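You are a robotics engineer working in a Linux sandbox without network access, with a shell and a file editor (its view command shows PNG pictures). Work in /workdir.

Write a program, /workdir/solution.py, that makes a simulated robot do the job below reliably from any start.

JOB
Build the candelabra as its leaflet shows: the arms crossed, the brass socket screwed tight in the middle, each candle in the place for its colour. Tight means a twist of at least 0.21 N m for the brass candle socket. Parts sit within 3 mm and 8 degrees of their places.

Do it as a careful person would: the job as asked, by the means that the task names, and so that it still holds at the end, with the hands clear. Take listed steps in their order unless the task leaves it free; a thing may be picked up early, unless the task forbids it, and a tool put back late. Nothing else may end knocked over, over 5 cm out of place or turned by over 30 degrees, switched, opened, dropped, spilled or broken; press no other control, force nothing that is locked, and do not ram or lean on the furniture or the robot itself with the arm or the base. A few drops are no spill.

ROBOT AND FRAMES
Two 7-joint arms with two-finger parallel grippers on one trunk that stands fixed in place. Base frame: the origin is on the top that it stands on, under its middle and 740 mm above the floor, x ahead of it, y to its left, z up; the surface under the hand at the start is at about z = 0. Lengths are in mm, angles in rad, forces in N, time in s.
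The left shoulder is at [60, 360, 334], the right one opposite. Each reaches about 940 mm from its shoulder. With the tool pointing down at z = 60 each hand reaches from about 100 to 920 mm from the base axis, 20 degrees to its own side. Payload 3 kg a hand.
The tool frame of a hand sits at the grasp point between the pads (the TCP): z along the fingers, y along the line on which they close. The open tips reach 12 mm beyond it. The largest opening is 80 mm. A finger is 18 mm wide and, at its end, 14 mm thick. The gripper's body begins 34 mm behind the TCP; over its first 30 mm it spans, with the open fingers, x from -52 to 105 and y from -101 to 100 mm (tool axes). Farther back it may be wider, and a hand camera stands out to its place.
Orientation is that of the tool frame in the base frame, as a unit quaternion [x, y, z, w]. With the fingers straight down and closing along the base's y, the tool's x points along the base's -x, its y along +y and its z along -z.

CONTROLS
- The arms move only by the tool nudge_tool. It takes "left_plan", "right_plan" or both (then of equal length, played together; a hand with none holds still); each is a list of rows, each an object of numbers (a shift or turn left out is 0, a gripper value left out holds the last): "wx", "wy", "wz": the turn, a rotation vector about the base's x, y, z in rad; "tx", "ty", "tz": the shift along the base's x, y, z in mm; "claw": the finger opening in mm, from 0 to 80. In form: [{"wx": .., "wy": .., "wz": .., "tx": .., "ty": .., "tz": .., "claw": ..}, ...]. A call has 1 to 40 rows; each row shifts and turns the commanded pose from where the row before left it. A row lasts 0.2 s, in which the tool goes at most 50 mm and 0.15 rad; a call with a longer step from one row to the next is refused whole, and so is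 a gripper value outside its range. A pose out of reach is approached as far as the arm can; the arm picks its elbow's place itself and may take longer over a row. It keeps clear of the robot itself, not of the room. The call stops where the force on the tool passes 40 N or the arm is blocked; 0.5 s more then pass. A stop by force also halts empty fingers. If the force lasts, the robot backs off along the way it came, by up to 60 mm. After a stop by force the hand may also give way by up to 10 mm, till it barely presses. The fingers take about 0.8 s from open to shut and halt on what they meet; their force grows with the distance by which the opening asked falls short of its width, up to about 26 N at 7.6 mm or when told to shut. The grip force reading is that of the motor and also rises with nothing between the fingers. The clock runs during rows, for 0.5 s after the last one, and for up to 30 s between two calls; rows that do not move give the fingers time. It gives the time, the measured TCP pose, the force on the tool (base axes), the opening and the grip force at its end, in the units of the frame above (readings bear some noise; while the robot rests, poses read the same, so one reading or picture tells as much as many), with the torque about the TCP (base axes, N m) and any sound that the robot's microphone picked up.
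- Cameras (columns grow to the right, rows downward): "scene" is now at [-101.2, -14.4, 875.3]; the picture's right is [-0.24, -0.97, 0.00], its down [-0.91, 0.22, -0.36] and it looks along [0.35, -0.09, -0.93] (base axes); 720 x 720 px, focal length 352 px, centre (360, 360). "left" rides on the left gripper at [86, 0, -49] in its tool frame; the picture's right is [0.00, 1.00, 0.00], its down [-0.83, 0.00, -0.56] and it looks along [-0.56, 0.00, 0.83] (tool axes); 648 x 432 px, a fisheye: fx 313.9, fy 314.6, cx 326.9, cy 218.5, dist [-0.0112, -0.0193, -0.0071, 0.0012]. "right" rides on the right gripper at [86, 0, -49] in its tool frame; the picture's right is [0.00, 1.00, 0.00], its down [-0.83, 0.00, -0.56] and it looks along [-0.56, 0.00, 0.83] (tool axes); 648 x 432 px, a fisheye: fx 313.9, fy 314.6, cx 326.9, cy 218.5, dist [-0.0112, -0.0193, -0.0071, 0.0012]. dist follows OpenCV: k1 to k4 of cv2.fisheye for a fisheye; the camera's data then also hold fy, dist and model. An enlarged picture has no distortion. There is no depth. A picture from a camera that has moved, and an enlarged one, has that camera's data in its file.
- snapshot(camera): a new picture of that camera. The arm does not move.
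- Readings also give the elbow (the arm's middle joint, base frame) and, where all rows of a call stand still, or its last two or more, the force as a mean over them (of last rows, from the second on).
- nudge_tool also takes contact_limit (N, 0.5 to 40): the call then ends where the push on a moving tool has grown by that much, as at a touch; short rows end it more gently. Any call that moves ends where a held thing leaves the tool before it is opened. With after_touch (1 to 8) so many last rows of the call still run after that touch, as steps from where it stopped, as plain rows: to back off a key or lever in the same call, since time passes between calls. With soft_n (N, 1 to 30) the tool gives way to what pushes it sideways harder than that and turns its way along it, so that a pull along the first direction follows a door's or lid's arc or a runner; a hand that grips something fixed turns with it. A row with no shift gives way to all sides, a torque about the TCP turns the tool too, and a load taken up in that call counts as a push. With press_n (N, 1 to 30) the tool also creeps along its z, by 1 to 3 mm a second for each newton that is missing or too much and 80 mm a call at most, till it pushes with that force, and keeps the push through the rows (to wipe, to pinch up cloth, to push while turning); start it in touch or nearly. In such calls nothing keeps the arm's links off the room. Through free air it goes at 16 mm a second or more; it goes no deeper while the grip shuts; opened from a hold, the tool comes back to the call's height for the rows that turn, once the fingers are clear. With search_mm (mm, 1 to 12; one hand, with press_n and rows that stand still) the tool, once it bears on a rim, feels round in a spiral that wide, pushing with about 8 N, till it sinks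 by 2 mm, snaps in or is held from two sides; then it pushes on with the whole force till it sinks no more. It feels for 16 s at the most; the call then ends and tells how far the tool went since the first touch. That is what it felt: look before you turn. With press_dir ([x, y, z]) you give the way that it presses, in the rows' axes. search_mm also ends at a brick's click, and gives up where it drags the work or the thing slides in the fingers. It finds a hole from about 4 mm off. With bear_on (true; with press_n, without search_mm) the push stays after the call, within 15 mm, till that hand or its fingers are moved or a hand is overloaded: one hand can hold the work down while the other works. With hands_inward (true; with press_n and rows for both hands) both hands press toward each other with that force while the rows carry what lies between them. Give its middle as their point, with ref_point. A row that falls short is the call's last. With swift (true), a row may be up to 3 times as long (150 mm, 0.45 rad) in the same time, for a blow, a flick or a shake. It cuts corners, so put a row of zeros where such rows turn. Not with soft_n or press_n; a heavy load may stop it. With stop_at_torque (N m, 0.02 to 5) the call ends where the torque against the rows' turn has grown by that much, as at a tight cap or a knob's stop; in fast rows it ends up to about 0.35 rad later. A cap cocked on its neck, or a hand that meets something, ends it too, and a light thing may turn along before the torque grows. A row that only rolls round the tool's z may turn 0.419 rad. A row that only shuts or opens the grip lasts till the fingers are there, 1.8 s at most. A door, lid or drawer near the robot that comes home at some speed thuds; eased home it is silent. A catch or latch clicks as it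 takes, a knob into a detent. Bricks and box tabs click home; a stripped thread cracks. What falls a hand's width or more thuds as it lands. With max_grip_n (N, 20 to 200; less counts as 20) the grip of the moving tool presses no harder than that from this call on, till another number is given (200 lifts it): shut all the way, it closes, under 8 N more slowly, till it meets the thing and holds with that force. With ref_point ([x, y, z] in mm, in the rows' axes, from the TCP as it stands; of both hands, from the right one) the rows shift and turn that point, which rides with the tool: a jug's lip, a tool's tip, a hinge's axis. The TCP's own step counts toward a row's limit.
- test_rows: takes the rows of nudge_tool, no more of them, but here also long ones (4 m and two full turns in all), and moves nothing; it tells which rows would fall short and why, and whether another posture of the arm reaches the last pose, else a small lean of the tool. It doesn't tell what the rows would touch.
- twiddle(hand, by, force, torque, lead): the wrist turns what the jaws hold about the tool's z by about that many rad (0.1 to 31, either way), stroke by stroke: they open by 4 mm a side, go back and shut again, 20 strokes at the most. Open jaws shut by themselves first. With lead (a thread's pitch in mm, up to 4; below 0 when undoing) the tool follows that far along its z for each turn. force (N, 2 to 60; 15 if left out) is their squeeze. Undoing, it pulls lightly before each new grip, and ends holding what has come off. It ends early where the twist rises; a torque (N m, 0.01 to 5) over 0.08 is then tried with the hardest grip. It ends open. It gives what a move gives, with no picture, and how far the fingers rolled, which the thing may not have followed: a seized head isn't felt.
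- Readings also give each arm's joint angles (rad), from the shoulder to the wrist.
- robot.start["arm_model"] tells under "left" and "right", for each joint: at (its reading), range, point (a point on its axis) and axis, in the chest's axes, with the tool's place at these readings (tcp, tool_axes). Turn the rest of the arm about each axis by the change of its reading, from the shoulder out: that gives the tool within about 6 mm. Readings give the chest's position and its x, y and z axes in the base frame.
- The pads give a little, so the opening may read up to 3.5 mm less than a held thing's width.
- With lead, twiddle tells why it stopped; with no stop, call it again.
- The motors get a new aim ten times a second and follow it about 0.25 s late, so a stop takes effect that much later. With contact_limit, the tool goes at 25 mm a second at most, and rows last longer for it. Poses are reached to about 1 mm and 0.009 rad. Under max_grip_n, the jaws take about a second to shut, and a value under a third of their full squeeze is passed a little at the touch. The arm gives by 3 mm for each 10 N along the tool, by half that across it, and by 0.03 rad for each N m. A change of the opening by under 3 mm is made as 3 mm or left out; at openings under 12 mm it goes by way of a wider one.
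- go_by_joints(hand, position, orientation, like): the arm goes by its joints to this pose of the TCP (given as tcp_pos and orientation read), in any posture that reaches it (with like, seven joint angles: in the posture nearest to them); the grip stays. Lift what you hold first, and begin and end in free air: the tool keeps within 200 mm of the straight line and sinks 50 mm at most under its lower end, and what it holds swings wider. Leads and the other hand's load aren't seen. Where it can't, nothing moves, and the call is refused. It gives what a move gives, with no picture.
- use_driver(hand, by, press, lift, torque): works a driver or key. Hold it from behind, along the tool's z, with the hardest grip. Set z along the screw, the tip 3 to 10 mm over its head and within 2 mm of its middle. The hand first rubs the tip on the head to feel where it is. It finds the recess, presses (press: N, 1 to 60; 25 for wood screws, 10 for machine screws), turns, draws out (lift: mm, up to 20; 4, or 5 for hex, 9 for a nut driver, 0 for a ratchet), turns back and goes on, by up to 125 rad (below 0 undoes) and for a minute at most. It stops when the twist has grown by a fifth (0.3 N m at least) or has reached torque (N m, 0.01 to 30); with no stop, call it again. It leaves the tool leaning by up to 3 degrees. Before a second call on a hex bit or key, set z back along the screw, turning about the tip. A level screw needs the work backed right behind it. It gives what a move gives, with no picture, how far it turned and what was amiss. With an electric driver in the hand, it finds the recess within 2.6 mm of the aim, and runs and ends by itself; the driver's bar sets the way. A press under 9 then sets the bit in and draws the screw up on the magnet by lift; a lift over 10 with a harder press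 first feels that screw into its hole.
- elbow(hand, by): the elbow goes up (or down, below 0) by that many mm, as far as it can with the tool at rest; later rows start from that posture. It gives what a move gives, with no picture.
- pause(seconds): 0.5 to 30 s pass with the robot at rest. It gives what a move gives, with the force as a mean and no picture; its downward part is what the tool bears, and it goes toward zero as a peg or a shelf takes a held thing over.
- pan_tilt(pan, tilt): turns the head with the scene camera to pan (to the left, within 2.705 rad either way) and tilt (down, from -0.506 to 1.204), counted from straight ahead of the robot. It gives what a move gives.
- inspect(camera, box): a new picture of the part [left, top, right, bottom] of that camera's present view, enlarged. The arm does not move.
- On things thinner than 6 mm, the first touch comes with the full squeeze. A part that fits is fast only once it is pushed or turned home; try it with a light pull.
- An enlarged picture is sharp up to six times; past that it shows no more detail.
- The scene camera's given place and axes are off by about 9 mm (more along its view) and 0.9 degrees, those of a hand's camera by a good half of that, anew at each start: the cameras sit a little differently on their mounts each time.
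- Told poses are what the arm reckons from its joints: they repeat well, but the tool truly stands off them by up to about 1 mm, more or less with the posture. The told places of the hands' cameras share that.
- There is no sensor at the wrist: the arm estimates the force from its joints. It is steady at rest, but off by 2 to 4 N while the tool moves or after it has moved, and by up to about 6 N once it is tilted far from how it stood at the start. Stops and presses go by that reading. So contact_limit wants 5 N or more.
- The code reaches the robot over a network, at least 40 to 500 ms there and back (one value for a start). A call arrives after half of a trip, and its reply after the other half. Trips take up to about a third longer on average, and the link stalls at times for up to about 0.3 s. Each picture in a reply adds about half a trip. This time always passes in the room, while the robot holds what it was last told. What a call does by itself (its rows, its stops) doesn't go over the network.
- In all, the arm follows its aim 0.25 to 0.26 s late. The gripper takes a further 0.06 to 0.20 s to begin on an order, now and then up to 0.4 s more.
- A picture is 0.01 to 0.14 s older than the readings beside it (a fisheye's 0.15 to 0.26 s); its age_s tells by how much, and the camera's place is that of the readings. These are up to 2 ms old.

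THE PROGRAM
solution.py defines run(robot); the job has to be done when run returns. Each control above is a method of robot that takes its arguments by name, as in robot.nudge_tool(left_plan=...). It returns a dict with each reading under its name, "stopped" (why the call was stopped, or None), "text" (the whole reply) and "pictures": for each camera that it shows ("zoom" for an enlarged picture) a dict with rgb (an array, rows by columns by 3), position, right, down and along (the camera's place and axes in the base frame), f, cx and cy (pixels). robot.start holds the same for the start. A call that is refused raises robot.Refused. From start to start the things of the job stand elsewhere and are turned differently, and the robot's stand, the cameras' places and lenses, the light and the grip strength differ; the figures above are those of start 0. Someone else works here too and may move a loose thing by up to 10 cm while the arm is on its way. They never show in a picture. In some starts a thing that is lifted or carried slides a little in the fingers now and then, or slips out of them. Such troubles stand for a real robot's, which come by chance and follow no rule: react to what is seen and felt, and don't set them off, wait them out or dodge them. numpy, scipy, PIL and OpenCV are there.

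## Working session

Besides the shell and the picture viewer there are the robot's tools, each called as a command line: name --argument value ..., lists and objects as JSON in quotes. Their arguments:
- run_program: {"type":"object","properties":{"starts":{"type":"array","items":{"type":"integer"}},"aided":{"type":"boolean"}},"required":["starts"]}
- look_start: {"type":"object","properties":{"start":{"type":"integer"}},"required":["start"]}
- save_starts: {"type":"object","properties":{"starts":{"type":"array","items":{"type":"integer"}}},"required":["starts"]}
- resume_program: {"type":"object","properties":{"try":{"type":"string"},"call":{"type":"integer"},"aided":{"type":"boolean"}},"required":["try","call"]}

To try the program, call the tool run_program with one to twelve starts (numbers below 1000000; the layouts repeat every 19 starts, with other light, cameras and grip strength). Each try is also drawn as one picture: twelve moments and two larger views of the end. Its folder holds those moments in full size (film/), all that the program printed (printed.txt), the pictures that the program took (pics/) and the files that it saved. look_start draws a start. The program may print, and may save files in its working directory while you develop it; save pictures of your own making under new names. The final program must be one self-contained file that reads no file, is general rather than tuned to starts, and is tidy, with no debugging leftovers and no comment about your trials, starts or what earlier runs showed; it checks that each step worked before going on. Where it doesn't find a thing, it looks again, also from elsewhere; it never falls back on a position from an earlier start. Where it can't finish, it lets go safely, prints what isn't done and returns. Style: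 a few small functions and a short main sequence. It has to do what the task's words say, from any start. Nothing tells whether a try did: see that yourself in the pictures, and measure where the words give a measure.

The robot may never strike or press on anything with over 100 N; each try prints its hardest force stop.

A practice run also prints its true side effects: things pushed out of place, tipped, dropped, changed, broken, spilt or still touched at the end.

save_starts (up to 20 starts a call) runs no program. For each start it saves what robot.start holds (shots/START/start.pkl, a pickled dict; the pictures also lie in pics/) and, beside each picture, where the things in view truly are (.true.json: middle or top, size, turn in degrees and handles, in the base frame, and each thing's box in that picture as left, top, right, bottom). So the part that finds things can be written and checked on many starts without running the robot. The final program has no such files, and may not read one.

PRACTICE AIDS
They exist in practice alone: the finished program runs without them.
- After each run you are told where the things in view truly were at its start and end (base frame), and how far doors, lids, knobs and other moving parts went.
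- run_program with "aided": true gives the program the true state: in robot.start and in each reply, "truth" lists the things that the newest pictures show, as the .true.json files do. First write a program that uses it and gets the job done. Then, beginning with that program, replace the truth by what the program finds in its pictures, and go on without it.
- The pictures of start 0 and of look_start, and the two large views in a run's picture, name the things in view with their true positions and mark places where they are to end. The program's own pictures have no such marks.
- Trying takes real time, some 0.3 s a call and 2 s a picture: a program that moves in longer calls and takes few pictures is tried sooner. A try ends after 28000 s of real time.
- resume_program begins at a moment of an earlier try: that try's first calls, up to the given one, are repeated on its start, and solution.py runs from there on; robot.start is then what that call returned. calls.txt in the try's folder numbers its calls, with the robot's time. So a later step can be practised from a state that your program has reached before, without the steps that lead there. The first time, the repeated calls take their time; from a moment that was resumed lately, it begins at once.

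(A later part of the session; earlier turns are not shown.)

```bash
cd /workdir; cat src/d_arms.py src/e_hand.py src/f_parts.py
```

```text
# ---------------------------------------------------------------- the arms and the room they need

SIDES = {'right': -1, 'left': 1}
LOWEST = np.array([-2.862, -1.728, -2.862, 0.105, -2.862, -0.576, -3.648])
HIGHEST = np.array([2.862, 1.728, 2.862, 3.037, 2.862, 3.124, 2.077])
PARKED = np.array([-0.95, -0.5, 0, 2.35, 0, 0.3, 0])
CROSSROADS = np.array([(swing, 0, 0, 2.0, 0, 1.15, roll) for swing in (-0.9, 0, 0.9) for roll in (-2, 0)])
RETREATS = np.array([[(0, 0, 4), (4, 0, 3)], [(3, 3, 3), (3, -3, 3)], [(0, 4, 3), (0, -4, 3)], [(2, 0, 4), (4, 0, 1)]])
CHANCE = np.random.default_rng(0)
SHOULDER, UPPER_ARM, FOREARM, WRIST = np.array([(60, -360, 334), (82.5, 0, 316), (-82.5, 0, 384), (-88, 0, 207)])


def chain(start, end, radius, count):
    """Balls in a row. Bodies are given as balls: x, y, z and radius."""
    return np.c_[np.linspace(start, end, count), np.full(count, radius)]


def placed(frame, balls):
    centres = balls[:, :3] @ np.swapaxes(frame[..., :3, :3], -1, -2) + frame[..., None, :3, 3]
    return np.concatenate([centres, np.broadcast_to(balls[:, 3:], centres.shape[:-1] + (1,))], -1)


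def clearance(balls, obstacles):
    """The least gap to the obstacles, for one body or for each of many."""
    flat = balls.reshape(-1, 4)
    gaps = (cdist(flat[:, :3], obstacles[:, :3]) - obstacles[:, 3]).min(1) - flat[:, 3]
    return gaps.reshape(balls.shape[:-1]).min(-1)


FAR = 1e7
TABLE = np.array([(300, 0, -FAR, FAR)])
TRUNK = np.vstack([chain((0, 0, 20), (0, 0, 800), 42, 22), [(40, 0, 80, 42)]]
                  + [chain((60, y, 30), (60, y, 250), 76, 6) for y in (-360, 360)]
                  + [chain((-20, y - 30, 40), (-20, y + 30, 40), 85, 2) for y in (-360, 360)]
                  + [chain((85, y - 35, -15), (85, y + 35, -15), 50, 3) for y in (-360, 360)])
COLUMNS = {side: chain((62, 354 * sign, 30), (62, 354 * sign, 334), 76, 11) for side, sign in SIDES.items()}
PALM = np.vstack([chain((0, -87, -51), (0, 87, -51), 17, 13), chain((0, -78, -82), (0, 78, -82), 28, 7),
                  [(94, 0, -65, 21), (60, 0, -84, 14), (0, 60, -140, 32), (0, -60, -140, 32)],
                  chain((-42, -7, -56), (-42, 7, -56), 13, 2), [(-38, 0, -76, 20)],
                  chain((0, 0, -140), (0, 0, -215), 48, 3)])


def fingers(gap):
    return np.array([(0, side * (gap / 2 + out), z, radius) for side in (-1, 1)
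                     for out, z, radius in ((7, 5, 10), (8, -7, 11), (16, -24, 13))])


def pointing(heading, tilt=0.0):
    """Tool axes: the camera looks toward the heading, and the fingers lean that way by the tilt."""
    return about(2, heading) @ about(1, -tilt) @ np.diag([-1, 1, -1])


def forward(side, q):
    """The tool's pose and the arm's balls for one set of joint angles or for many."""
    mirror = np.array([1, -SIDES[side], 1])
    turns = list(accumulate((about(axis, q[..., n]) for n, axis in enumerate((2, 1, 2, 1, 2, 1, 2))), np.matmul))
    elbow = SHOULDER + turns[2] @ UPPER_ARM
    wrist = elbow + turns[3] @ FOREARM
    tool = np.zeros(q.shape[:-1] + (4, 4)) + np.eye(4)
    tool[..., :3, :3], tool[..., :3, 3] = turns[6] * np.outer(mirror, mirror), (wrist + turns[5] @ WRIST) * mirror
    links = [(elbow, 95), (wrist, 60), (wrist + 75 * turns[5][..., 1], 50), (wrist - 75 * turns[5][..., 1], 50)]
    links += [(wrist + turns[3] @ (0, 0, -back), 72) for back in (110, 200, 290)]
    links += [(SHOULDER + turns[2] @ (0, 0, up), 85) for up in (110, 220)]
    return tool, np.stack([np.insert(centre * mirror, 3, radius, -1) for centre, radius in links], -2)


def inverse(side, tool):
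    """All joint angles that reach a tool pose, in fine steps of the last joint."""
    mirror = np.array([1, -SIDES[side], 1])
    q7 = np.arange(LOWEST[6], HIGHEST[6], 0.02)
    hand = tool[:3, :3] * np.outer(mirror, mirror) @ about(2, -q7)
    span = tool[:3, 3] * mirror - hand @ WRIST - SHOULDER
    upper, fore = norm(UPPER_ARM), norm(FOREARM)
    with np.errstate(invalid='ignore'):
        q4 = np.arccos(((span ** 2).sum(1) - upper ** 2 - fore ** 2) / (2 * upper * fore))
        q4 += np.arctan2(UPPER_ARM[0], UPPER_ARM[2]) - np.arctan2(FOREARM[0], FOREARM[2])
        in_forearm, in_hand = about(1, -q4) @ UPPER_ARM + FOREARM, np.einsum('nji,nj->ni', hand, span)
        roll = np.arcsin(-in_hand[:, 1] / in_forearm[:, 0])
    found = []
    for q5, sign in product((roll, np.pi - roll), (1, -1)):
        q6 = np.arctan2(in_forearm[:, 0] * np.cos(q5), in_forearm[:, 2]) - np.arctan2(in_hand[:, 0], in_hand[:, 2])
        arm = hand @ about(1, -q6) @ about(2, -q5) @ about(1, -q4)
        found.append(np.c_[np.arctan2(sign * arm[:, 1, 2], sign * arm[:, 0, 2]), sign * np.arccos(np.clip(arm[:, 2, 2], -1, 1)),
                           np.arctan2(sign * arm[:, 2, 1], -sign * arm[:, 2, 0]), q4, q5, q6, q7])
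    q = (np.vstack(found) - LOWEST) % (2 * np.pi) + LOWEST
    return q[((q > LOWEST + 0.04) & (q < HIGHEST - 0.04)).all(1)]


def own_room(side, tool, arm):
    """How far the wrist and the palm stay outside the margins that the robot keeps around its bases."""
    palm = clearance(placed(tool, PALM), np.vstack(list(COLUMNS.values())))
    return np.minimum(clearance(arm[..., 1:2, :], COLUMNS[side]) - 94, palm - 22)


def posture(side, tool, obstacles, near=None):
    """The easiest clear joint angles for a tool pose, with their strain; infinite strain if there are none."""
    q = inverse(side, tool)[::2]
    if len(q):
        arm = forward(side, q)[1]
        room = own_room(side, tool, arm)
        strain = 5 * np.maximum(0.35 - np.minimum(q - LOWEST, HIGHEST - q), 0).sum(1) + 0.1 * np.maximum(20 - room, 0)
        strain += 0.4 * abs(q[:, [2, 4]]).sum(1) + 0.1 * abs(q[:, 6]) + 3 * np.maximum(1 - q[:, 3], 0)
        order = np.argsort(strain if near is None else strain + 2 * abs(q - near).sum(1))
        few = order[((room > -15) & (arm[:, 0, 2] > 330))[order]][:24:2]
        for n in few[clearance(arm[few], obstacles) > 8] if len(few) else ():
            return q[n], strain[n]
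    return None, np.inf


def retreats(side, q, direction, obstacles):
    """The postures on the way as the tool backs off along a line."""
    tool = forward(side, q)[0]
    for far in (50, 110, 180, 280):
        q = posture(side, shifted(tool, far * unit(direction)), obstacles, q)[0]
        if q is None:
            return
        yield q


def shortest(stops, tolls, room, margin):
    """The quickest way over the stops from the first to the second that keeps the margin where it can, or None."""
    need = np.minimum(room(stops) - 3, margin)
    lengths = cdist(stops, stops, 'chebyshev') + tolls + tolls[:, None]
    while True:
        before, way = dijkstra(lengths, indices=0, return_predecessors=True)[1], [1]
        while way[0] > 0:
            way.insert(0, before[way[0]])
        if way[0] < 0:
            return None
        for a, b in zip(way, way[1:]):
            if (room(np.linspace(stops[a], stops[b], int(lengths[a, b] / 0.07))) < need[[a, b]].min(0)).any():
                lengths[a, b] = lengths[b, a] = 0
                break
        else:
            return stops[way]


def route(side, start, goal, obstacles, floor, load, trail):
    """A clear way over the floor between two postures, as postures between which the joints go straight, or None.

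    Where it is hard to find, the postures of earlier ways and random ones are tried too."""
    def room(q):
        tool, arm = forward(side, q)
        body = np.concatenate([arm, placed(tool, np.vstack([PALM, load]))], -2)
        return np.concatenate([clearance(body[..., None, :], obstacles), body[..., 2] - body[..., 3] - floor,
                               own_room(side, tool, arm)[..., None] + 10], -1)

    usual = [start, goal]
    for margin, known, directions in zip((20, 15, 10, 5), (CROSSROADS, trail, (), ()), RETREATS):
        usual += [q for q in known if room(q).min() > 4]
        usual += [q for end, direction in product((start, goal), directions)
                  for q in retreats(side, end, direction, obstacles) if room(q).min() > 4]
        detours = np.clip(CHANCE.choice(usual, 60) + CHANCE.normal(0, 0.02 * margin + 0.05, (60, 7)), LOWEST + 0.2, HIGHEST - 0.2)
        stops = np.vstack([usual, detours[room(detours).min(1) > margin + 8]])
        way = shortest(stops, np.where(np.arange(len(stops)) < len(usual), 0.3, 1.5), room, margin)
        if way is not None:
            return way
# ---------------------------------------------------------------- a hand

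def row(step):
    return dict(zip(('tx', 'ty', 'tz', 'wx', 'wy', 'wz'), map(float, step)))


class Hand:
    """One arm with its gripper and its camera."""

    def __init__(self, robot, side):
        self.robot, self.side = robot, side
        self.shoulder = SHOULDER * (1, -SIDES[side], 1)
        self.read(robot.start)
        self.aim, self.hover = self.tool, 0
        self.lens = robot.start['pictures'][side]
        self.camera = inv(self.tool) @ View(self.lens, np.eye(4)).told
        self.mount = np.eye(4)
        self.part = self.hold = self.span = None
        self.verdicts, self.trail = {}, []

    def read(self, reply):
        at, turned, self.joints, self.force, self.torque, self.gap = (
            np.array(reply['%s_%s' % (self.side, name)]) for name in
            ('tcp_pos', 'orientation', 'joint angles', 'ft_force', 'wrist_torque', 'finger_gap'))
        self.tool = pose(at, Rotation.from_quat(turned).as_matrix())

    def call(self, control, **arguments):
        reply = getattr(self.robot, control)(**arguments)
        self.read(reply)
        reply['stopped'] = reply['stopped'] or 'out of reach' in reply['text']
        if reply['stopped']:
            self.aim = self.tool
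        if self.part and (self.gap < 0.6 * self.span or 'left the tool' in reply['text']):
            kind, self.part = self.part.kind, None
            self.jaws(self.span + 12)
            raise Setback('the %s slipped out of the fingers' % kind.name)
        return reply

    def nudge(self, rows, **options):
        return self.call('nudge_tool', **{self.side + '_plan': rows}, **options)['stopped']

    def follow(self, poses, step=25, rest=0, **options):
        """Goes straight from pose to pose, step mm a row. Tells whether it came through without a stop."""
        rows = []
        for goal in poses:
            way, self.aim = difference(self.aim, goal), goal
            count = int(min(max(norm(way[:3]) / step, norm(way[3:]) / min(step / 150, 0.14)) + 1, 36))
            rows += [row(way / count)] * count
        rows += [{'tx': 0}] * rest
        return not any(self.nudge(rows[n:n + 40], **options) for n in range(0, len(rows), 40))

    def glide(self, goal, step=25, rest=0, **options):
        return self.follow([goal], step, rest, **options)

    def probe(self, depth, step, limit):
        """Goes straight down till the push has grown by the limit. Tells whether it went the whole depth."""
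        start = self.aim
        through = self.glide(raised(start, -depth), step, contact_limit=limit)
        self.aim = raised(start, -depth if through else (self.tool - start)[2, 3])
        return through

    def feel_in(self, push):
        """Feels round for the hole while the held part bears on its rim."""
        self.nudge([{'tx': 0}] * 2, press_n=push, search_mm=3)
        self.aim = self.tool

    def lift(self):
        """Goes straight up to the height from which the hand came down."""
        if self.aim[2, 3] < self.hover - 1:
            self.glide(raised(self.aim, self.hover - self.aim[2, 3]), 15)

    def go(self, q, goal):
        """Asks the robot to go to a pose by its joints. Tells whether it agreed."""
        try:
            self.call('go_by_joints', hand=self.side, position=goal[:3, 3].tolist(), like=q.tolist(),
                      orientation=Rotation.from_matrix(goal[:3, :3]).as_quat().tolist())
        except self.robot.Refused:
            return False
        return True

    def swing(self, start, end, goal=None):
        """Goes from posture to posture, in stages so short that the tool keeps near the straight line."""
        poses = forward(self.side, np.linspace(start, end, 15))[0]
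        path, goal = poses[:, :3, 3], poses[-1] if goal is None else goal
        bowed = norm(path - np.linspace(path[0], path[-1], 15), axis=1).max() > 150 or path[:, 2].min() < path[[0, -1], 2].min() - 35
        if bowed or not self.go(end, goal):
            if bowed or abs(end - start).max() > 0.5:
                self.swing(start, (start + end) / 2)
                return self.swing((start + end) / 2, end, goal)
            self.follow([poses[7], goal], 30)
        self.aim = goal if norm(self.tool - goal) < 5 else self.tool
        if norm(self.tool - goal) > 10:
            raise Setback('the %s arm did not get through' % self.side)

    def reaches(self, tool):
        """Asks the robot whether any posture of this arm reaches a pose."""
        if label(tool) not in self.verdicts:
            reply = self.robot.test_rows(**{self.side + '_plan': [row(difference(self.aim, tool))]})
            self.verdicts[label(tool)] = 'no clear posture' not in reply['text']
        return self.verdicts[label(tool)]

    def jaws(self, opening, **options):
        self.nudge([{'claw': float(np.clip(opening, 0, 80))}], **options)

    def rest(self, seconds=0.5):
        self.call('pause', seconds=seconds)

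    def overview(self):
        return View(self.robot.snapshot(camera=self.side)['pictures'][self.side], self.mount)

    def look(self, point, radius):
        """An enlarged view of the ball around a point."""
        lens = View(self.lens, self.mount)
        local = carry(lens.frame @ inv(self.tool @ self.camera @ self.mount), point)
        half = np.clip(radius * lens.pixels_per_mm(local), 54, 200)
        x, y = np.clip(lens.project(local), half, np.array(lens.rgb.shape[1::-1]) - half)
        reply = self.robot.inspect(camera=self.side, box=[int(x - half), int(y - half), int(x + half), int(y + half)])
        return View(reply['pictures']['zoom'], self.mount)

    def load(self):
        """The fingers and what they hold, as balls in the tool frame."""
        return np.vstack([fingers(self.gap)] + ([placed(self.hold, self.part.kind.balls)] if self.part else []))

    def body(self, joints=None):
        tool, arm = forward(self.side, self.joints if joints is None else joints)
        return np.vstack([arm, np.r_[self.shoulder, 125], placed(tool, np.vstack([PALM, self.load()]))])

    def heading_to(self, point):
        return bearing(point - self.shoulder)

    def parked(self):
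        return norm(self.tool - forward(self.side, PARKED)[0]) < 15
# ---------------------------------------------------------------- the parts and the leaflet's steps

@dataclass(eq=False)
class Kind:
    name: str
    shape: object
    balls: np.ndarray
    height: float
    width: float        # between the fingers
    grip: float         # height on the part of the pads' middle
    tint: tuple         # shares of red, green and blue
    keyed: bool = False
    ends: tuple = ()    # where a long part can be held besides


@dataclass(eq=False)
class Part:
    kind: Kind
    frame: np.ndarray
    seat: object = None
    vetted: bool = False    # known to stay in easy reach

    def balls(self):
        return placed(self.frame, self.kind.balls)

    def lies(self):
        return bool(lean_of(self.frame) > 0.6)

    def on_side(self):
        return bool(0.6 < lean_of(self.frame) < 2.6)

    def stubby(self):
        """Tells whether it lies and fits between the fingers lengthwise too."""
        return self.on_side() and not self.kind.ends

    def opening(self):
        return np.hypot(self.kind.width, self.kind.height * self.stubby()) + 16

    def middle(self):
        return carry(self.frame, (0, 0, self.kind.height / 2))


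@dataclass(eq=False)
class Seat:
    """A part's place in the frame of the foot, and the peg or cup that takes it."""
    kind: Kind
    place: np.ndarray
    peg: object
    level: float        # height of the place over the peg's origin
    entry: float        # height of the peg's top over the place
    drop: float = 0.0   # how far the part has to slide by itself, since the peg would meet the palm
    thread: float = 0.0  # how far it has to be screwed down
    arm: object = None  # the seat of the arm that carries this one


SILVER, BRASS, WOOD = (0.34, 0.33, 0.33), (0.44, 0.365, 0.195), (0.48, 0.29, 0.23)


def post(low, high, radius, count):
    return chain((0, 0, low), (0, 0, high), radius, count)


def arm_kind(name, reach):
    ends = [(x, 0, z, radius) for x in (-reach, reach) for z, radius in ((4, 13), (19, 6))]
    balls = np.vstack([chain((-reach, 0, 4), (reach, 0, 4), 7, reach // 6), ends, [(0, 0, 2, 14)]])
    return Kind(name, arm_shape(reach), balls, 9, 28, 11, SILVER, True, ((-reach, 0, 4), (reach, 0, 4)))


def candle_kind(colour, tint):
    return Kind(colour + ' candle', TAPER, post(8, 86, 11, 8), 90, 21, 67, tint, ends=((0, 0, 15), (0, 0, 67)))


FOOT = Kind('foot', Compound((BASE, 0), (STEM, 0)),
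            np.vstack([post(35, 128, 6.5, 13), [(0, 0, 5, 26)], np.insert(ring(38, 0)[0][::6], 3, 19, 1)]), 134, 9, 106, SILVER, True)
LONG_BEAD = Kind('long bead', bead_shape(10.55, 12.95, 34), post(10, 24, 14, 3), 34, 26, 21, WOOD)
ROUND_BEAD = Kind('round bead', bead_shape(10.12, 16.41, 26), post(13, 13, 17, 1), 26, 33, 15, WOOD)
ARMS = LONG_ARM, SHORT_ARM = arm_kind('long arm', 100), arm_kind('short arm', 68)
COLLAR = Kind('brass collar', RING, post(6, 6, 13.5, 1), 12, 24, 11, BRASS)
PAN = Kind('drip pan', DISH, np.insert(ring(15, 3)[0][::8], 3, 10, 1), 9, 46, 11, SILVER)
BRASS_SOCKET = Kind('brass socket', socket_shape(15, 11.85), post(10, 29, 17, 3), 40, 30, 26, BRASS)
SILVER_SOCKET = Kind('silver socket', socket_shape(13.75, 11.85), post(10, 29, 16, 3), 40, 27.5, 26, SILVER)
CANDLES = RED, CREAM, ORANGE = (candle_kind('red', (0.6, 0.2, 0.2)), candle_kind('cream', (0.36, 0.34, 0.3)),
                                candle_kind('orange', (0.58, 0.29, 0.13)))
RACK = Kind('rack', Block(230, 48, 0, 26), np.vstack([chain((-104, y, 13), (104, y, 13), 16, 13) for y in (-12, 12)]), 26, 48, 13, (0.4, 0.33, 0.27), True)


def rests(kind):
    """The poses about the origin in which a kind of part can rest on the table."""
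    rolls = [(0, 0)] + [(np.pi / 2, kind.width / 2)] * (kind not in (FOOT, RACK, PAN))
    rolls += [(np.pi, kind.height)] * (kind in (PAN, BRASS_SOCKET, SILVER_SOCKET)) + [(2.18, 16.6)] * (kind in ARMS)
    return [pose((0, np.sin(roll) * kind.height / 2, level), about(0, roll)) for roll, level in rolls]


def leaflet_steps():
    """The seats in the leaflet's order. The long arm lies along x and the short one along y."""
    steps, z, palm = [], 29.9, 33
    for kind in (LONG_BEAD, LONG_ARM, ROUND_BEAD, SHORT_ARM, COLLAR, PAN, BRASS_SOCKET):
        place = upright((0, 0, z), np.pi / 2 * (kind is SHORT_ARM))
        drop = max(FOOT.height - z - kind.grip - palm, 0)
        steps.append(Seat(kind, place, FOOT.shape, z, FOOT.height - z, drop, 5 * (kind is BRASS_SOCKET)))
        z += 3 if kind is PAN else kind.height
    ends = [(arm, arm.place @ pose((x, 0, 0))) for arm, reach in ((steps[1], 100), (steps[3], 68)) for x in (reach, -reach)]
    steps += [Seat(PAN, raised(end, 9), ARM_END, 9, 16, arm=arm) for arm, end in ends]
    steps += [Seat(SILVER_SOCKET, raised(end, 12), Compound((DISH, 0), (PIN, 0)), 3, 13, arm=arm) for arm, end in ends]
    cups = [(RED, steps[6]), (CREAM, steps[-2]), (CREAM, steps[-1]), (ORANGE, steps[-4]), (ORANGE, steps[-3])]
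    return steps + [Seat(kind, raised(cup.place, 18), cup.kind.shape, 18, 22, arm=cup.arm) for kind, cup in cups]


STEPS = leaflet_steps()
KINDS = list(dict.fromkeys([FOOT, RACK] + [seat.kind for seat in STEPS]))
```

```bash
cd /workdir; cat src/g_cell.py
```

```text
# ---------------------------------------------------------------- planning moves

HEADINGS = np.arange(24) * np.pi / 12
TILTS = (0, 0.25, 0.5, 0.6, -0.25, -0.5, -0.7, -0.9, -1.05)
SKEWS = np.add.outer((0, np.pi), (-0.5, -0.25, 0, 0.25, 0.5)).ravel()
HOVER = 50
NOTHING = np.zeros((0, 4))


class Cell:
    """The two hands and what is known to stand on the table."""

    def __init__(self, robot):
        self.hands = [Hand(robot, side) for side in SIDES]
        self.troubles = (Setback, robot.Refused)
        self.room = np.vstack([TRUNK, chain((560, -760, 150), (560, 760, 150), 150, 28), (600 + FAR, 0, 0, FAR)])
        self.parts, self.handled = [], None
        self.setbacks, self.site_ready = 0, False
        self.tried, self.failed = [], []    # tool poses of this attempt at a step, and of those that went wrong

    @property
    def foot(self):
        return next((part for part in self.parts if part.kind is FOOT), None)

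    def put_foot(self, frame):
        """Notes where the foot stands, with all that is seated on it."""
        change = upright(frame[:3, 3] * (1, 1, 0), yaw_of(frame)) @ inv(self.foot.frame)
        for part in self.built():
            part.frame = change @ part.frame

    def put_seat(self, seat, at):
        """Notes where a seat is found: its arm turns on the stem, and the foot moves by the rest."""
        if seat.arm:
            stem = pose(self.foot.frame[:3, 3])
            angle = bearing(at - stem[:3, 3]) - bearing(self.place(seat)[:3, 3] - stem[:3, 3])
            for part in self.parts:
                if part.seat and seat.arm in (part.seat, part.seat.arm):
                    part.frame = rolled(stem, angle) @ inv(stem) @ part.frame
        self.put_foot(shifted(self.foot.frame, at - self.place(seat)[:3, 3]))

    def built(self):
        return [part for part in self.parts if part.seat or part.kind is FOOT]

    def seated(self, seat):
        return next((part for part in self.parts if part.seat is seat), None)

    def place(self, seat):
        """Where a seat is now. The arms have some play on the stem."""
        arm = seat.arm and self.seated(seat.arm)
        return (arm.frame @ inv(seat.arm.place) if arm else self.foot.frame) @ seat.place

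    def loose(self, kind):
        return [part for part in self.parts if part.kind is kind and not part.seat]

    def missing(self):
        needed = Counter([FOOT, RACK] + [seat.kind for seat in STEPS])
        return list((needed - Counter(part.kind for part in self.parts)).elements())

    def floor(self):
        """The height over which the hands are clear of the things that have not been found."""
        return max((kind.height + 15 for kind in self.missing()), default=0)

    def held(self):
        return next((hand.part for hand in self.hands if hand.part), None)

    def ready_first(self):
        return sorted(self.hands, key=Hand.parked)

    def other(self, hand):
        return self.hands[hand is self.hands[0]]

    def things(self, *without):
        """The balls of the room and of the parts on the table."""
        return np.vstack([self.room] + [part.balls() for part in self.parts if part not in without])

    def obstacles(self, hand, *without):
        """What stands in a hand's way while the other arm is parked."""
        return np.vstack([self.things(hand.part, *without), self.other(hand).body(PARKED)])


def find_way(cell, hand, q, after=None):
    """A clear way to a posture: from where the arm is, or from the pick of a move with its part in the fingers."""
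    part = after.part if after else hand.part
    load = np.vstack([fingers(part.kind.width), placed(inv(after.grasp), part.kind.balls)]) if after else hand.load()
    obstacles = np.vstack([cell.things(part, cell.other(hand).part), cell.other(hand).body()])
    way = route(hand.side, after.pick if after else hand.joints, q, obstacles, cell.floor(), load, hand.trail)
    if way is not None and len(way) > 2:
        hand.trail = [*hand.trail[-10:], *way]
    return way


def travel(cell, hand, q, goal=None):
    """Takes an arm to a posture by a clear way."""
    way, hand.hover = find_way(cell, hand, q), 0
    if way is None:
        raise Setback('no clear way for the %s arm' % hand.side)
    for n in range(1, len(way)):
        hand.swing(way[n - 1], way[n], goal if n == len(way) - 1 else None)
    hand.hover = hand.aim[2, 3]


def park(cell, hand):
    if not hand.parked():
        travel(cell, hand, PARKED)


def visit(cell, hand, tool):
    """Takes a hand to a pose in free air, if it can get there."""
    obstacles = np.vstack([TABLE, cell.obstacles(hand)])
    q, strain = posture(hand.side, tool, obstacles, hand.joints)
    if strain > 3 or clearance(placed(tool, np.vstack([PALM, hand.load()])), obstacles) < 15:
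        return False
    park(cell, cell.other(hand))
    if not hand.reaches(tool) or find_way(cell, hand, q) is None:
        return False
    travel(cell, hand, q, tool)
    hand.rest()
    return True


def lookouts(cell, point):
    """Takes the hands in turn to poses over a point of the candelabra."""
    height = max(part.balls()[:, 2].max() for part in cell.built()) + 55
    for hand, off in product(cell.ready_first(), (0.8, -0.8, 0, 1.6, -1.6)):
        if visit(cell, hand, pose((*point[:2], height), pointing(hand.heading_to(point) + off))):
            yield hand


class Reach:
    """Rates tool poses that a hand comes down to from a hover, among given obstacles."""

    def __init__(self, cell, hand, obstacles, gap, hover, touched=TABLE):
        self.cell, self.hand, self.obstacles, self.hover = cell, hand, obstacles, hover
        self.body, self.touched, self.known = np.vstack([PALM, fingers(gap)]), touched, {}

    def __call__(self, tool):
        if label(tool) not in self.known:
            self.known[label(tool)] = self.rate(tool)
        return self.known[label(tool)]

    def rate(self, tool):
        """The cost of a tool pose, and the posture for the hover."""
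        side, way = self.hand.side, np.array([raised(tool, z) for z in np.linspace(0, self.hover, 4)])
        room = clearance(placed(way, self.body), self.obstacles).min()
        if min(room, clearance(placed(tool, PALM), self.touched)) < 3:
            return np.inf, None
        obstacles = np.vstack([TABLE, self.obstacles])
        low, low_strain = posture(side, tool, obstacles)
        high, high_strain = (None, np.inf) if low is None else posture(side, way[-1], obstacles, low)
        if high is None or abs(high - low).max() > 0.9:
            return np.inf, None
        cost = max(low_strain, high_strain) + 0.12 * max(25 - room, 0) + 1.2 * (np.pi - lean_of(tool))
        cost += 3 * sum(norm((tool - past)[:2, 3]) < 25 and norm((tool - past)[:3, :3]) < 0.6 for past in self.cell.failed)
        return cost + 0.05 * abs(high - self.hand.joints).max(), high


def around(point, heading, tilt):
    """The tool pose with the pads' middle at a point, or as low over it as the table lets the finger tips go."""
    x, y, z = point
    return pose((x, y, max(z, 9 * (np.cos(tilt) + abs(np.sin(tilt))) + 1.8)), pointing(heading, tilt)) @ pose((0, 0, -3))


def grasps(part, tilts):
    """Tool poses that hold a part by its sides, or a stubby one by its ends."""
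    kind, axis = part.kind, bearing(part.frame[:, 2])
    if kind is FOOT:
        headings = yaw_of(part.frame) + HEADINGS[::6]
    elif kind.keyed:
        headings = yaw_of(part.frame) + SKEWS
    else:
        headings = axis + HEADINGS[::12] if part.on_side() else HEADINGS
    handles = list(product([carry(part.frame, (0, 0, kind.grip))], headings))
    handles += list(product([part.middle() + (0, 0, 5)], axis + HEADINGS[6::12])) * part.stubby()
    return [around(point, heading, tilt) for (point, heading), tilt in product(handles, tilts)]


def handholds(part):
    """Tool poses by which a part can be towed: a long one by its middle or an end, another by its near side.

    A pan is too flat for that and is hooked with one of the open fingers."""
    if part.kind.ends:
        ends = carry(part.frame, part.kind.ends)
        return [around(*choice) for choice in product([*ends, part.middle()], bearing(ends[1] - ends[0]) + SKEWS, TILTS)]
    tools = [around(part.middle() - about(2, heading)[:, 0] * 0.23 * part.kind.width * np.sign(tilt), heading, tilt)
             for heading, tilt in product(HEADINGS, TILTS)]
    if part.kind is PAN:
        return [raised(tool, 1.7) @ pose((0, side * (part.opening() / 2 + 7), 0)) for tool, side in product(tools, (-1, 1))]
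    return tools


def poses_of(kind, frame):
    """The poses in which a part fills the same place."""
    return [rolled(frame, yaw) for yaw in ((0, np.pi) if kind.keyed else HEADINGS)]


def seat_reach(cell, hand, seat):
    obstacles = cell.obstacles(hand)
    beside = obstacles[norm(obstacles[:, :2] - cell.place(seat)[:2, 3], axis=1) > 17]
    return Reach(cell, hand, beside, seat.kind.width + 12, seat.entry - seat.drop + 75)


def seat_cost(cell, hand, seat):
    reach = seat_reach(cell, hand, seat)
    return min(reach(tool)[0] for tool in grasps(Part(seat.kind, raised(cell.place(seat), seat.drop)), [0]))


@dataclass(eq=False)
class Move:
    cost: float
    hand: Hand
    part: Part
    grasp: np.ndarray       # the tool in the frame of the part
    pick: np.ndarray        # posture over the part
    goal: np.ndarray        # the part's pose when it is let go
    put: np.ndarray         # posture over the goal

    def stops(self):
        ends = ([] if self.hand.part else [(self.part.frame, self.pick)]) + [(self.goal, self.put)]
        return [tool for frame, q in ends for tool in (frame @ self.grasp, forward(self.hand.side, q)[0])]


def picks(cell, hand, part, tools, extra=NOTHING):
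    """Those of the tool poses in which an empty hand can get hold of a part: cost, grasp and the posture over it."""
    obstacles, found = np.vstack([cell.obstacles(hand, part), extra]), []
    reach = Reach(cell, hand, obstacles, part.opening(), HOVER, np.vstack([TABLE, part.balls()]))
    for tool in tools:
        cost, over = reach(tool)
        if over is not None:
            sight = chain((raised(tool, HOVER) @ hand.camera)[:3, 3], tool[:3, 3], 7, 12)[:9]
            grasp = inv(part.frame) @ tool
            found.append((cost + 3 * (clearance(sight, obstacles) < 0) + 1.5 * abs(grasp[2, 1]) + 0.4 * hand.parked(), grasp, over))
    return found


def pick_cost(cell, part, tilts, hands, extra=NOTHING):
    return min((cost for hand in hands for cost, _, _ in picks(cell, hand, part, grasps(part, tilts), extra)), default=np.inf)


def holds(cell, hand, part, tilts):
    """The picks of a part; while a part is held, only that hold."""
    if hand.part is part:
        return [(0, inv(hand.hold), hand.joints)]
    return [] if cell.held() else picks(cell, hand, part, grasps(part, tilts))


def moves(part, ways, goals, put):
    """The moves that join one of the ways to hold a part with one of its goals."""
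    for (cost, grasp, over_part), goal in product(ways, goals):
        tool = goal @ grasp
        put_cost, over_goal = put(tool) if abs(tool[2, 1]) < 0.2 and tool[2, 2] < 0 else (np.inf, None)
        if over_goal is not None:
            yield Move(cost + put_cost + 0.15 * abs(over_goal - over_part).max(), put.hand, part, grasp, over_part, goal, over_goal)


def cheapest(cell, found):
    """The cheapest move that the robot can make, or None. The hand that it does not need is parked."""
    barred = set()
    for move in sorted(found, key=lambda move: move.cost):
        if label(move.pick) not in barred:
            park(cell, cell.other(move.hand))
            if all(map(move.hand.reaches, move.stops())):
                if find_way(cell, move.hand, move.pick) is not None and find_way(cell, move.hand, move.put, move) is not None:
                    return move
                barred.add(label(move.pick))


def plan_seating(cell, seat):
    """The best way to take a part straight from above and seat it, or None."""
    goals = poses_of(seat.kind, raised(cell.place(seat), seat.drop))
    found = []
    for hand in cell.hands:
        put = seat_reach(cell, hand, seat)
        for part in cell.loose(seat.kind):
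            if not part.lies():
                found += moves(part, holds(cell, hand, part, [0]), goals, put)
    return cheapest(cell, found)


def plan_stroke(cell, socket):
    """The best long clockwise turn that a hand can give the socket, or None."""
    found = []
    for hand in cell.hands:
        reach = table_reach(cell, hand, socket)
        for cost, grasp, over in picks(cell, hand, socket, grasps(socket, [0])):
            q = over
            for angle in HEADINGS[1:12]:
                before, (more, q) = q, reach(rolled(socket.frame, -angle) @ grasp)
                if q is None or abs(q - before).max() > 0.6:
                    break
                cost = max(cost, more)
                found.append(Move(cost + 8 / angle, hand, socket, grasp, over, rolled(socket.frame, -angle), q))
    return cheapest(cell, found)


def finished(foot, seats=STEPS):
    """The balls of the candelabra on a foot."""
    return np.vstack([placed(foot, FOOT.balls)] + [placed(foot @ seat.place, seat.kind.balls) for seat in seats])


def hemmed_in(cell, part, hands):
    """Tells whether none of the hands could take a part straight from above once the candelabra has grown."""
    seats = STEPS[:max(n for n, seat in enumerate(STEPS) if seat.kind is part.kind)]
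    return part.lies() or pick_cost(cell, part, [0], hands, finished(cell.foot.frame, seats)) > 4


def rehearse(cell, foot):
    """How hard it is to reach all seats, and the candles in the rack, with the foot in this pose."""
    trial, cost = copy(cell), 0
    trial.parts = [part for part in cell.parts if part.kind in (RACK, *CANDLES)]
    if clearance(finished(foot), trial.things()) < 12:
        return np.inf
    trial.parts.append(Part(FOOT, foot))
    if any(hemmed_in(trial, part, cell.hands) for kind in CANDLES for part in trial.loose(kind)):
        return np.inf
    for seat in STEPS:
        cost = max(cost, min(seat_cost(trial, hand, seat) for hand in cell.hands))
        trial.parts.append(Part(seat.kind, trial.place(seat), seat))
    return cost


def free_spots(cell, part, obstacles):
    """A few places on the table with much room around them, the nearer the better."""
    spots = grid((200, 400), 20) + (370, 0)
    obstacles = obstacles[obstacles[:, 2] - obstacles[:, 3] < 250]
    gaps, way = cdist(spots, obstacles[:, :2]) - obstacles[:, 3], norm(spots - part.frame[:2, 3], axis=1)
    size = (norm(part.kind.balls[:, :2], axis=1) + part.kind.balls[:, 3]).max()
    tall = obstacles[:, 2] + obstacles[:, 3] > 55
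    merit = np.minimum(gaps.min(1) - size, 40) + np.minimum(gaps[:, tall].min(1), 220 if part is cell.foot else 130) / 2
    merit -= 0.03 * way + 0.5 * np.maximum(300 - cdist(spots, [(60, 360), (60, -360)]).min(1), 0)
    for _ in range(12):
        best = merit.argmax()
        yield np.r_[spots[best], 0]
        merit[norm(spots - spots[best], axis=1) < 70] = -np.inf


def table_reach(cell, hand, part):
    return Reach(cell, hand, cell.obstacles(hand, part), part.opening(), HOVER)


def landings(part):
    """Poses about the origin in which a part may be let go on its way to standing, the best first; the last is as it is.

    The hand that has turned a part over cannot come as low as the table, so the part may have to fall a little."""
    if not part.lies():
        return [pose()]
    turned = [pose((0, 0, max(25 - part.kind.grip, 0)))] if part.on_side() else [pose((0, 0, z), about(0, 1.35)) for z in (36, 44)]
    return turned + [shifted(part.frame, -part.middle() * (1, 1, 0))]


def stands_up(cell, part, limit):
    """Tells whether a hand can stand a lying part up on the spot at less than this cost."""
    goals = poses_of(part.kind, shifted(landings(part)[0], part.middle() * (1, 1, 0)))
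    return any(move.cost < limit for hand in cell.hands
               for move in moves(part, picks(cell, hand, part, grasps(part, TILTS)), goals, table_reach(cell, hand, part)))


def plan_setting_aside(cell, part, suits):
    """The best way to stand a part on a free spot, one that suits if there is any, or None.

    A lying part that cannot be stood up as it lies is laid down where it can be."""
    kind = part.kind
    ways = {hand: holds(cell, hand, part, TILTS) for hand in cell.hands}
    obstacles = np.vstack([cell.things(*cell.built()) if part is cell.foot else cell.things(part)]
                          + [finished(cell.foot.frame, STEPS[:4])] * (part is not cell.foot))
    spots = list(free_spots(cell, part, obstacles)) * any(ways.values())
    for choosy, landing, spot in product((True, False), landings(part), spots):
        goals = [rolled(shifted(landing, spot), yaw) for yaw in HEADINGS]
        goals = [goal for goal in goals if clearance(placed(goal, kind.balls), obstacles) > 8]
        if goals and (not choosy or suits(upright(spot))):
            if part.lies() and lean_of(landing) == lean_of(part.frame):
                goals = [goal for goal in goals[::2] if stands_up(cell, Part(kind, goal), 7 if choosy else 10)]
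            move = cheapest(cell, [move for hand in cell.hands for move in moves(part, ways[hand], goals, table_reach(cell, hand, part))])
            if move:
                return move


def plan_sliding(cell, part, tools, goals):
    """The best way to move the fingers level from one of the tool poses, as far as to one of the goals, or None."""
    def direct(move):
        way = np.linspace(part.frame, move.goal, 7) @ move.grasp
        body = placed(way, np.vstack([PALM, fingers(part.opening())]))
        return abs(move.put - move.pick).max() < 0.7 and clearance(body, cell.things(part)).min() > 0

    return cheapest(cell, filter(direct, [move for hand in cell.hands for move in moves(
        part, picks(cell, hand, part, tools), goals, table_reach(cell, hand, part))]))


def plan_towing(cell, part):
    """The best way to slide a part to where it is easy to take, or None."""
    def passable(by):
        way = placed(np.linspace(part.frame, shifted(part.frame, by), 12), part.kind.balls)
        gaps, aside = clearance(way, cell.things(part)), abs(way[..., 1]).max(1)
        return by.any() and (part.middle() + by)[0] > 150 and aside[-1] < max(aside[0] + 1, 410) and gaps.min() > min(gaps[0] - 2, 2)

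    goals = [shifted(part.frame, by) for by in filter(passable, grid((140, 140, 0), 70))]
    trial = copy(cell)
    trial.parts = [other for other in cell.parts if other is not part]
    costs = [pick_cost(trial, Part(part.kind, goal), TILTS[::2], cell.hands) for goal in goals]
    for limit in (3, 4.5):
        move = plan_sliding(cell, part, handholds(part), [goal for goal, cost in zip(goals, costs) if cost < limit])
        if move:
            return move
```

```bash
cd /workdir; cat src/h_work.py
```

```text
# ---------------------------------------------------------------- handling the parts

LEAD = 1.25     # of the thread
TWIST = 0.26    # N m


def measure(shape, frame, view, reach, slack, yaws=(0,), step=0.7):
    """Fits a shape near the frame where it is expected. Reach is how far to search along each axis."""
    frames = [pose(frame[:3, 3], about(2, yaw) @ frame[:3, :3]) for yaw in yaws]
    return fit(shape, frames, view, grid(reach, step), slack, blur_mm=0.6 * step)


def close_up(hand, kind, frame, radius=42):
    return hand.look(carry(frame, (0, 0, max(kind.height - 30, kind.height / 2))), radius)


def locate(cell, hand, part):
    """Looks closely at a part and corrects its pose."""
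    kind, turns = part.kind, part.kind.keyed or part.on_side()
    view = close_up(hand, kind, part.frame)
    view.cover = np.vstack([NOTHING] + [other.balls() for other in cell.parts if other is not part])
    frame, seen = measure(kind.shape, part.frame, view, (5, 5, 6) if part.seat else (13, 13, 0),
                          (3, 3, 3 if part.seat else 0.5, 0, 0, 0.1 * turns), (-0.08, 0, 0.08) if turns else (0,))
    if seen < 0.42:
        raise Setback('the %s is not where it was' % kind.name)
    part.frame = frame


def approach(cell, move):
    """Brings the open fingers around a part."""
    hand, part = move.hand, move.part
    cell.handled, cell.tried = part, [part.frame @ move.grasp, move.goal @ move.grasp]
    if abs(hand.gap - part.opening()) > 3:
        hand.jaws(part.opening())
    travel(cell, hand, move.pick, raised(part.frame @ move.grasp, HOVER))
    hand.rest()
    locate(cell, hand, part)
    tool = part.frame @ move.grasp
    if hand.glide(raised(tool, 22)):
        hand.probe(22, 5, 10)
    if norm((hand.tool - tool)[:3, 3]) > 3.5:
        raise Setback('the fingers did not get around the ' + part.kind.name)


def grip(hand, kind, span):
    hand.jaws(0)
    if not -5.5 < hand.gap + 1 - span < 3.5:
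        hand.jaws(span + 16)
        raise Setback('the fingers missed the ' + kind.name)


def seize(cell, move):
    hand, part = move.hand, move.part
    span = part.kind.height if abs(move.grasp[2, 1]) > 0.7 else part.kind.width
    approach(cell, move)
    grip(hand, part.kind, span)
    hand.part, hand.hold, hand.span = part, inv(hand.tool) @ part.frame, span


def take(cell, move):
    """Lifts a part, unless it is held already. It is put back if there is no way out with it."""
    hand = move.hand
    if not hand.part:
        seize(cell, move)
        hand.glide(raised(hand.aim, 45), 12)
        if find_way(cell, hand, move.put) is None:
            hand.probe(45, 5, 8)
            let_go(hand)
            raise Setback('no way out with the ' + move.part.kind.name)


def measure_hold(hand):
    """Finds how the held part sits in the fingers, where it may have slid, leant or turned."""
    kind, axes, pivot = hand.part.kind, hand.tool[:3, :3], pose((0, 0, 3))
    view, fits = hand.look(carry(hand.tool @ hand.hold, (0, 0, kind.height / 2)), 34), []
    offsets = (grid((3, 2, 5), 0.7) + (0, 0, 2)) @ axes.T
    for yaw in sorted(grid([0.28 * kind.keyed], 0.035)[:, 0], key=abs):
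        leans = (0, -0.03, 0.03, -0.07, 0.07, -0.12, 0.12) if kind.keyed else (0, -0.12, 0.12)
        frames = [hand.tool @ pivot @ pose(axes=turn((0, lean, yaw))) @ inv(pivot) @ hand.hold for lean in leans]
        fits.append(fit(kind.shape, frames, view, offsets, (2, 2, 2, 0.01, 0.05, 0.05 * kind.keyed), axes))
    frame, seen = max(fits, key=lambda result: result[1])
    if seen < 0.22:
        raise Setback('the %s does not sit well in the fingers' % kind.name)
    hand.hold = inv(hand.tool) @ frame


def measure_peg(cell, hand, seat, yaw):
    """Looks at the peg from two heights and at the held part. Gives the part's place."""
    peg, top = raised(cell.place(seat), -seat.level), carry(cell.place(seat), (0, 0, seat.entry))
    on_stem = seat.peg is FOOT.shape
    stack = np.vstack([NOTHING] + [part.balls() for part in cell.parts if part.seat and on_stem])
    hand.rest(0.8)
    if seat.kind.keyed:
        measure_hold(hand)
    far = hand.look(top - (0, 0, 75), 80) if on_stem else hand.look(top - (0, 0, 10), 40)
    far.cover = np.vstack([stack, placed(hand.tool, hand.load())])
    slack = (2, 2, 0.6, 0.002, 0.002, 0.05 * on_stem)
    found, seen = measure(seat.peg, peg, far, (11, 11, 0), slack)
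    if seen < 0.25:
        raise Setback('the place for the %s is not where it was' % seat.kind.name)
    shift = (found - peg)[:3, 3] * (1, 1, 0)
    hand.glide(upright(top + shift + (0, 0, 28), yaw) @ inv(hand.hold), rest=3)
    measure_hold(hand)
    near = hand.look(top + shift - (0, 0, 8), 18 if on_stem else 28)
    near.cover = stack[stack[:, 2] < 105]
    found, seen = refine(seat.peg, found, [far, near], slack)
    tip = carry(found, (0, 0, seat.level + seat.entry))
    return upright(tip - (0, 0, seat.entry), yaw + difference(peg, found)[5])


def let_go(hand):
    part, hand.part = hand.part, None
    part.frame = hand.tool @ hand.hold
    hand.jaws(hand.span + 12)


def lower(cell, hand, seat, yaw):
    """Brings the held part down on its peg. Tells whether it went on."""
    place = measure_peg(cell, hand, seat, yaw)
    if not seat.kind.keyed:
        place = upright(place[:3, 3], yaw_of(hand.tool @ hand.hold))
    hand.glide(raised(place, seat.entry + 7) @ inv(hand.hold), 12)
    hand.probe(seat.entry - seat.drop - seat.thread + 6.5, 2.5, 9 if seat.arm else 14)
    home = place[2, 3] + seat.drop + seat.thread + 3
    if (hand.tool @ hand.hold)[2, 3] > home:
        hand.feel_in(8)
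        place = hand.tool @ hand.hold
    cell.put_seat(seat, place[:3, 3])
    return (hand.tool @ hand.hold)[2, 3] < home


def sighted(hand, kind, place):
    """The pose of a part that is seen to sit in a place, or None."""
    reach, yaws = ((2, 2, 5), np.linspace(-0.1, 0.1, 7)) if kind.keyed else ((4, 4, 5), [0])
    frame, seen = measure(kind.shape, place, close_up(hand, kind, place, 75 if kind.keyed else 42), reach,
                          (1, 1, 3, 0.03, 0.03, 0.1 * kind.keyed), yaws)
    miss = difference(place, frame)
    if seen > 0.25 and norm(miss[:2]) < 5 and abs(miss[2]) < 3.5 and abs(miss[3:]).max() < 0.14:
        return upright(place[:3, 3], yaw_of(frame))


def check_seat(cell, part, seat, above, *hands):
    """Makes sure by a picture that a part sits so far above its seat; in doubt, looks from elsewhere too."""
    place = raised(cell.place(seat), above)
    for hand in concatenated(hands, islice(lookouts(cell, place[:3, 3]), 2)):
        frame = sighted(hand, part.kind, place)
        if frame is not None:
            part.frame, part.seat = frame, seat
            return
    raise Setback('the %s is not in its place' % part.kind.name)


def put_on(cell, move, seat):
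    hand, part = move.hand, move.part
    travel(cell, hand, move.put, raised(move.goal @ move.grasp, seat.entry - seat.drop + 75))
    for _ in range(4):
        if lower(cell, hand, seat, yaw_of(move.goal)):
            break
        hand.lift()
    else:
        raise Setback('the %s would not go on' % part.kind.name)
    let_go(hand)
    hand.glide(raised(hand.aim, seat.entry - seat.drop + 30), 15, rest=2)
    check_seat(cell, part, seat, seat.thread, hand)


def bear_on(hand):
    """Grips the socket and bears down on it, so that the foot stays put."""
    grip(hand, BRASS_SOCKET, BRASS_SOCKET.width)
    hand.glide(raised(hand.aim, -4))


def stroke(hand, angle):
    """Turns the socket by an angle. Tells whether it went the whole way."""
    bear_on(hand)
    through = hand.glide(raised(rolled(hand.aim, angle), angle * LEAD / (2 * np.pi)), 12, stop_at_torque=TWIST)
    hand.jaws(BRASS_SOCKET.width + 12)
    return through


def tighten(hand):
    """Turns the socket in small steps till it resists. Gives its twist: the drop in torque as the fingers open."""
    bear_on(hand)
    slack = hand.torque[2]
    for _ in range(14):
        hand.glide(rolled(hand.aim, -0.05))
        if hand.torque[2] - slack > TWIST + 0.04:
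            break
    strained = hand.torque[2]
    hand.jaws(BRASS_SOCKET.width + 12)
    return strained - hand.torque[2]


def screw(cell, seat):
    """Screws the socket down till it is measured to be tight."""
    socket = cell.seated(seat)
    move = plan_stroke(cell, socket)
    if not move:
        raise Setback('no way to turn the brass socket')
    hand, angle = move.hand, difference(socket.frame, move.goal)[5]
    approach(cell, move)
    start, turned = raised(hand.aim, (cell.place(seat) - socket.frame)[2, 3] + 3), 0
    while turned < 45:
        hand.glide(start)
        turned -= angle
        if not stroke(hand, angle) or turned > 30:
            hand.glide(start)
            if tighten(hand) > TWIST:
                hand.glide(raised(hand.aim, 40), 15, rest=2)
                return check_seat(cell, socket, seat, 0, hand)
    raise Setback('the brass socket does not get tight')


def slide(cell, move, opening):
    """Slides a part over the table with the fingers this far open, and forgets it: it may have turned or rolled."""
    approach(cell, move)
    move.hand.jaws(opening)
    if move.hand.gap < 4:
        move.hand.jaws(move.part.opening())
        raise Setback('the fingers missed the ' + move.part.kind.name)
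    move.hand.glide(raised(move.goal @ move.grasp, 1), 5, contact_limit=15)
    move.hand.jaws(move.part.opening())
    move.hand.lift()
    cell.parts.remove(move.part)


def topple(cell, arm):
    """Pushes over an arm that lies on its side, with a finger against the top of its hub."""
    tools = [around((*arm.middle()[:2], 29), *choice) for choice in product(yaw_of(arm.frame) + SKEWS, TILTS)]
    move = plan_sliding(cell, arm, tools, [shifted(arm.frame, -42 * unit(arm.frame[:3, 2] * (1, 1, 0)))])
    if move:
        slide(cell, move, arm.opening())
    return bool(move)


def tow(cell, part):
    """Pulls a part out of a corner."""
    move = plan_towing(cell, part)
    if move:
        slide(cell, move, part.opening() if part.kind is PAN else 0)
    return bool(move)


def relocate(cell, part, suits):
    """Carries a part to a free spot. One that is left to fall over there is forgotten."""
    move = plan_setting_aside(cell, part, suits)
    if not move:
        return False
    hand, tool, inverted = move.hand, move.goal @ move.grasp, part.lies() and not part.on_side()
    take(cell, move)
    travel(cell, hand, move.put, raised(tool, HOVER))
    hand.glide(raised(tool, 12))
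    hand.probe(13, 2.5, 8)
    if part is cell.foot:
        cell.put_foot(move.goal)
    let_go(hand)
    part.frame = move.goal if lean_of(move.goal) > 1 else upright(move.goal[:3, 3] * (1, 1, 0), yaw_of(move.goal))
    part.vetted = not part.lies()
    if inverted:
        cell.parts.remove(part)
    hand.lift()
    return True


def free(cell, part, suits):
    """Carries, tows or topples a part, whichever is safer where it is. Tells whether there was a way."""
    if cell.held() or part is cell.foot:
        return relocate(cell, part, suits)
    if part.kind in ARMS and part.lies():
        return topple(cell, part) or tow(cell, part)
    if pick_cost(cell, part, TILTS, cell.hands) > 5:
        return tow(cell, part) or relocate(cell, part, suits)
    return relocate(cell, part, suits) or tow(cell, part)


def set_aside(cell, part, suits=lambda frame: True):
    """Brings a part nearer to standing on a free spot, or else takes a neighbour out of its way. Tells whether it did."""
    cell.handled = part
    if free(cell, part, suits):
        return True
    gaps = {other: clearance(other.balls(), part.balls()) for kind in KINDS[2:] for other in cell.loose(kind) if other is not part}
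    near = [other for other in sorted(gaps, key=gaps.get) if gaps[other] < 90 and not cell.held()]
    part.vetted = not any(free(cell, other, lambda frame: norm(frame[:3, 3] - part.middle()) > 200) for other in near)
    return not part.vetted
```

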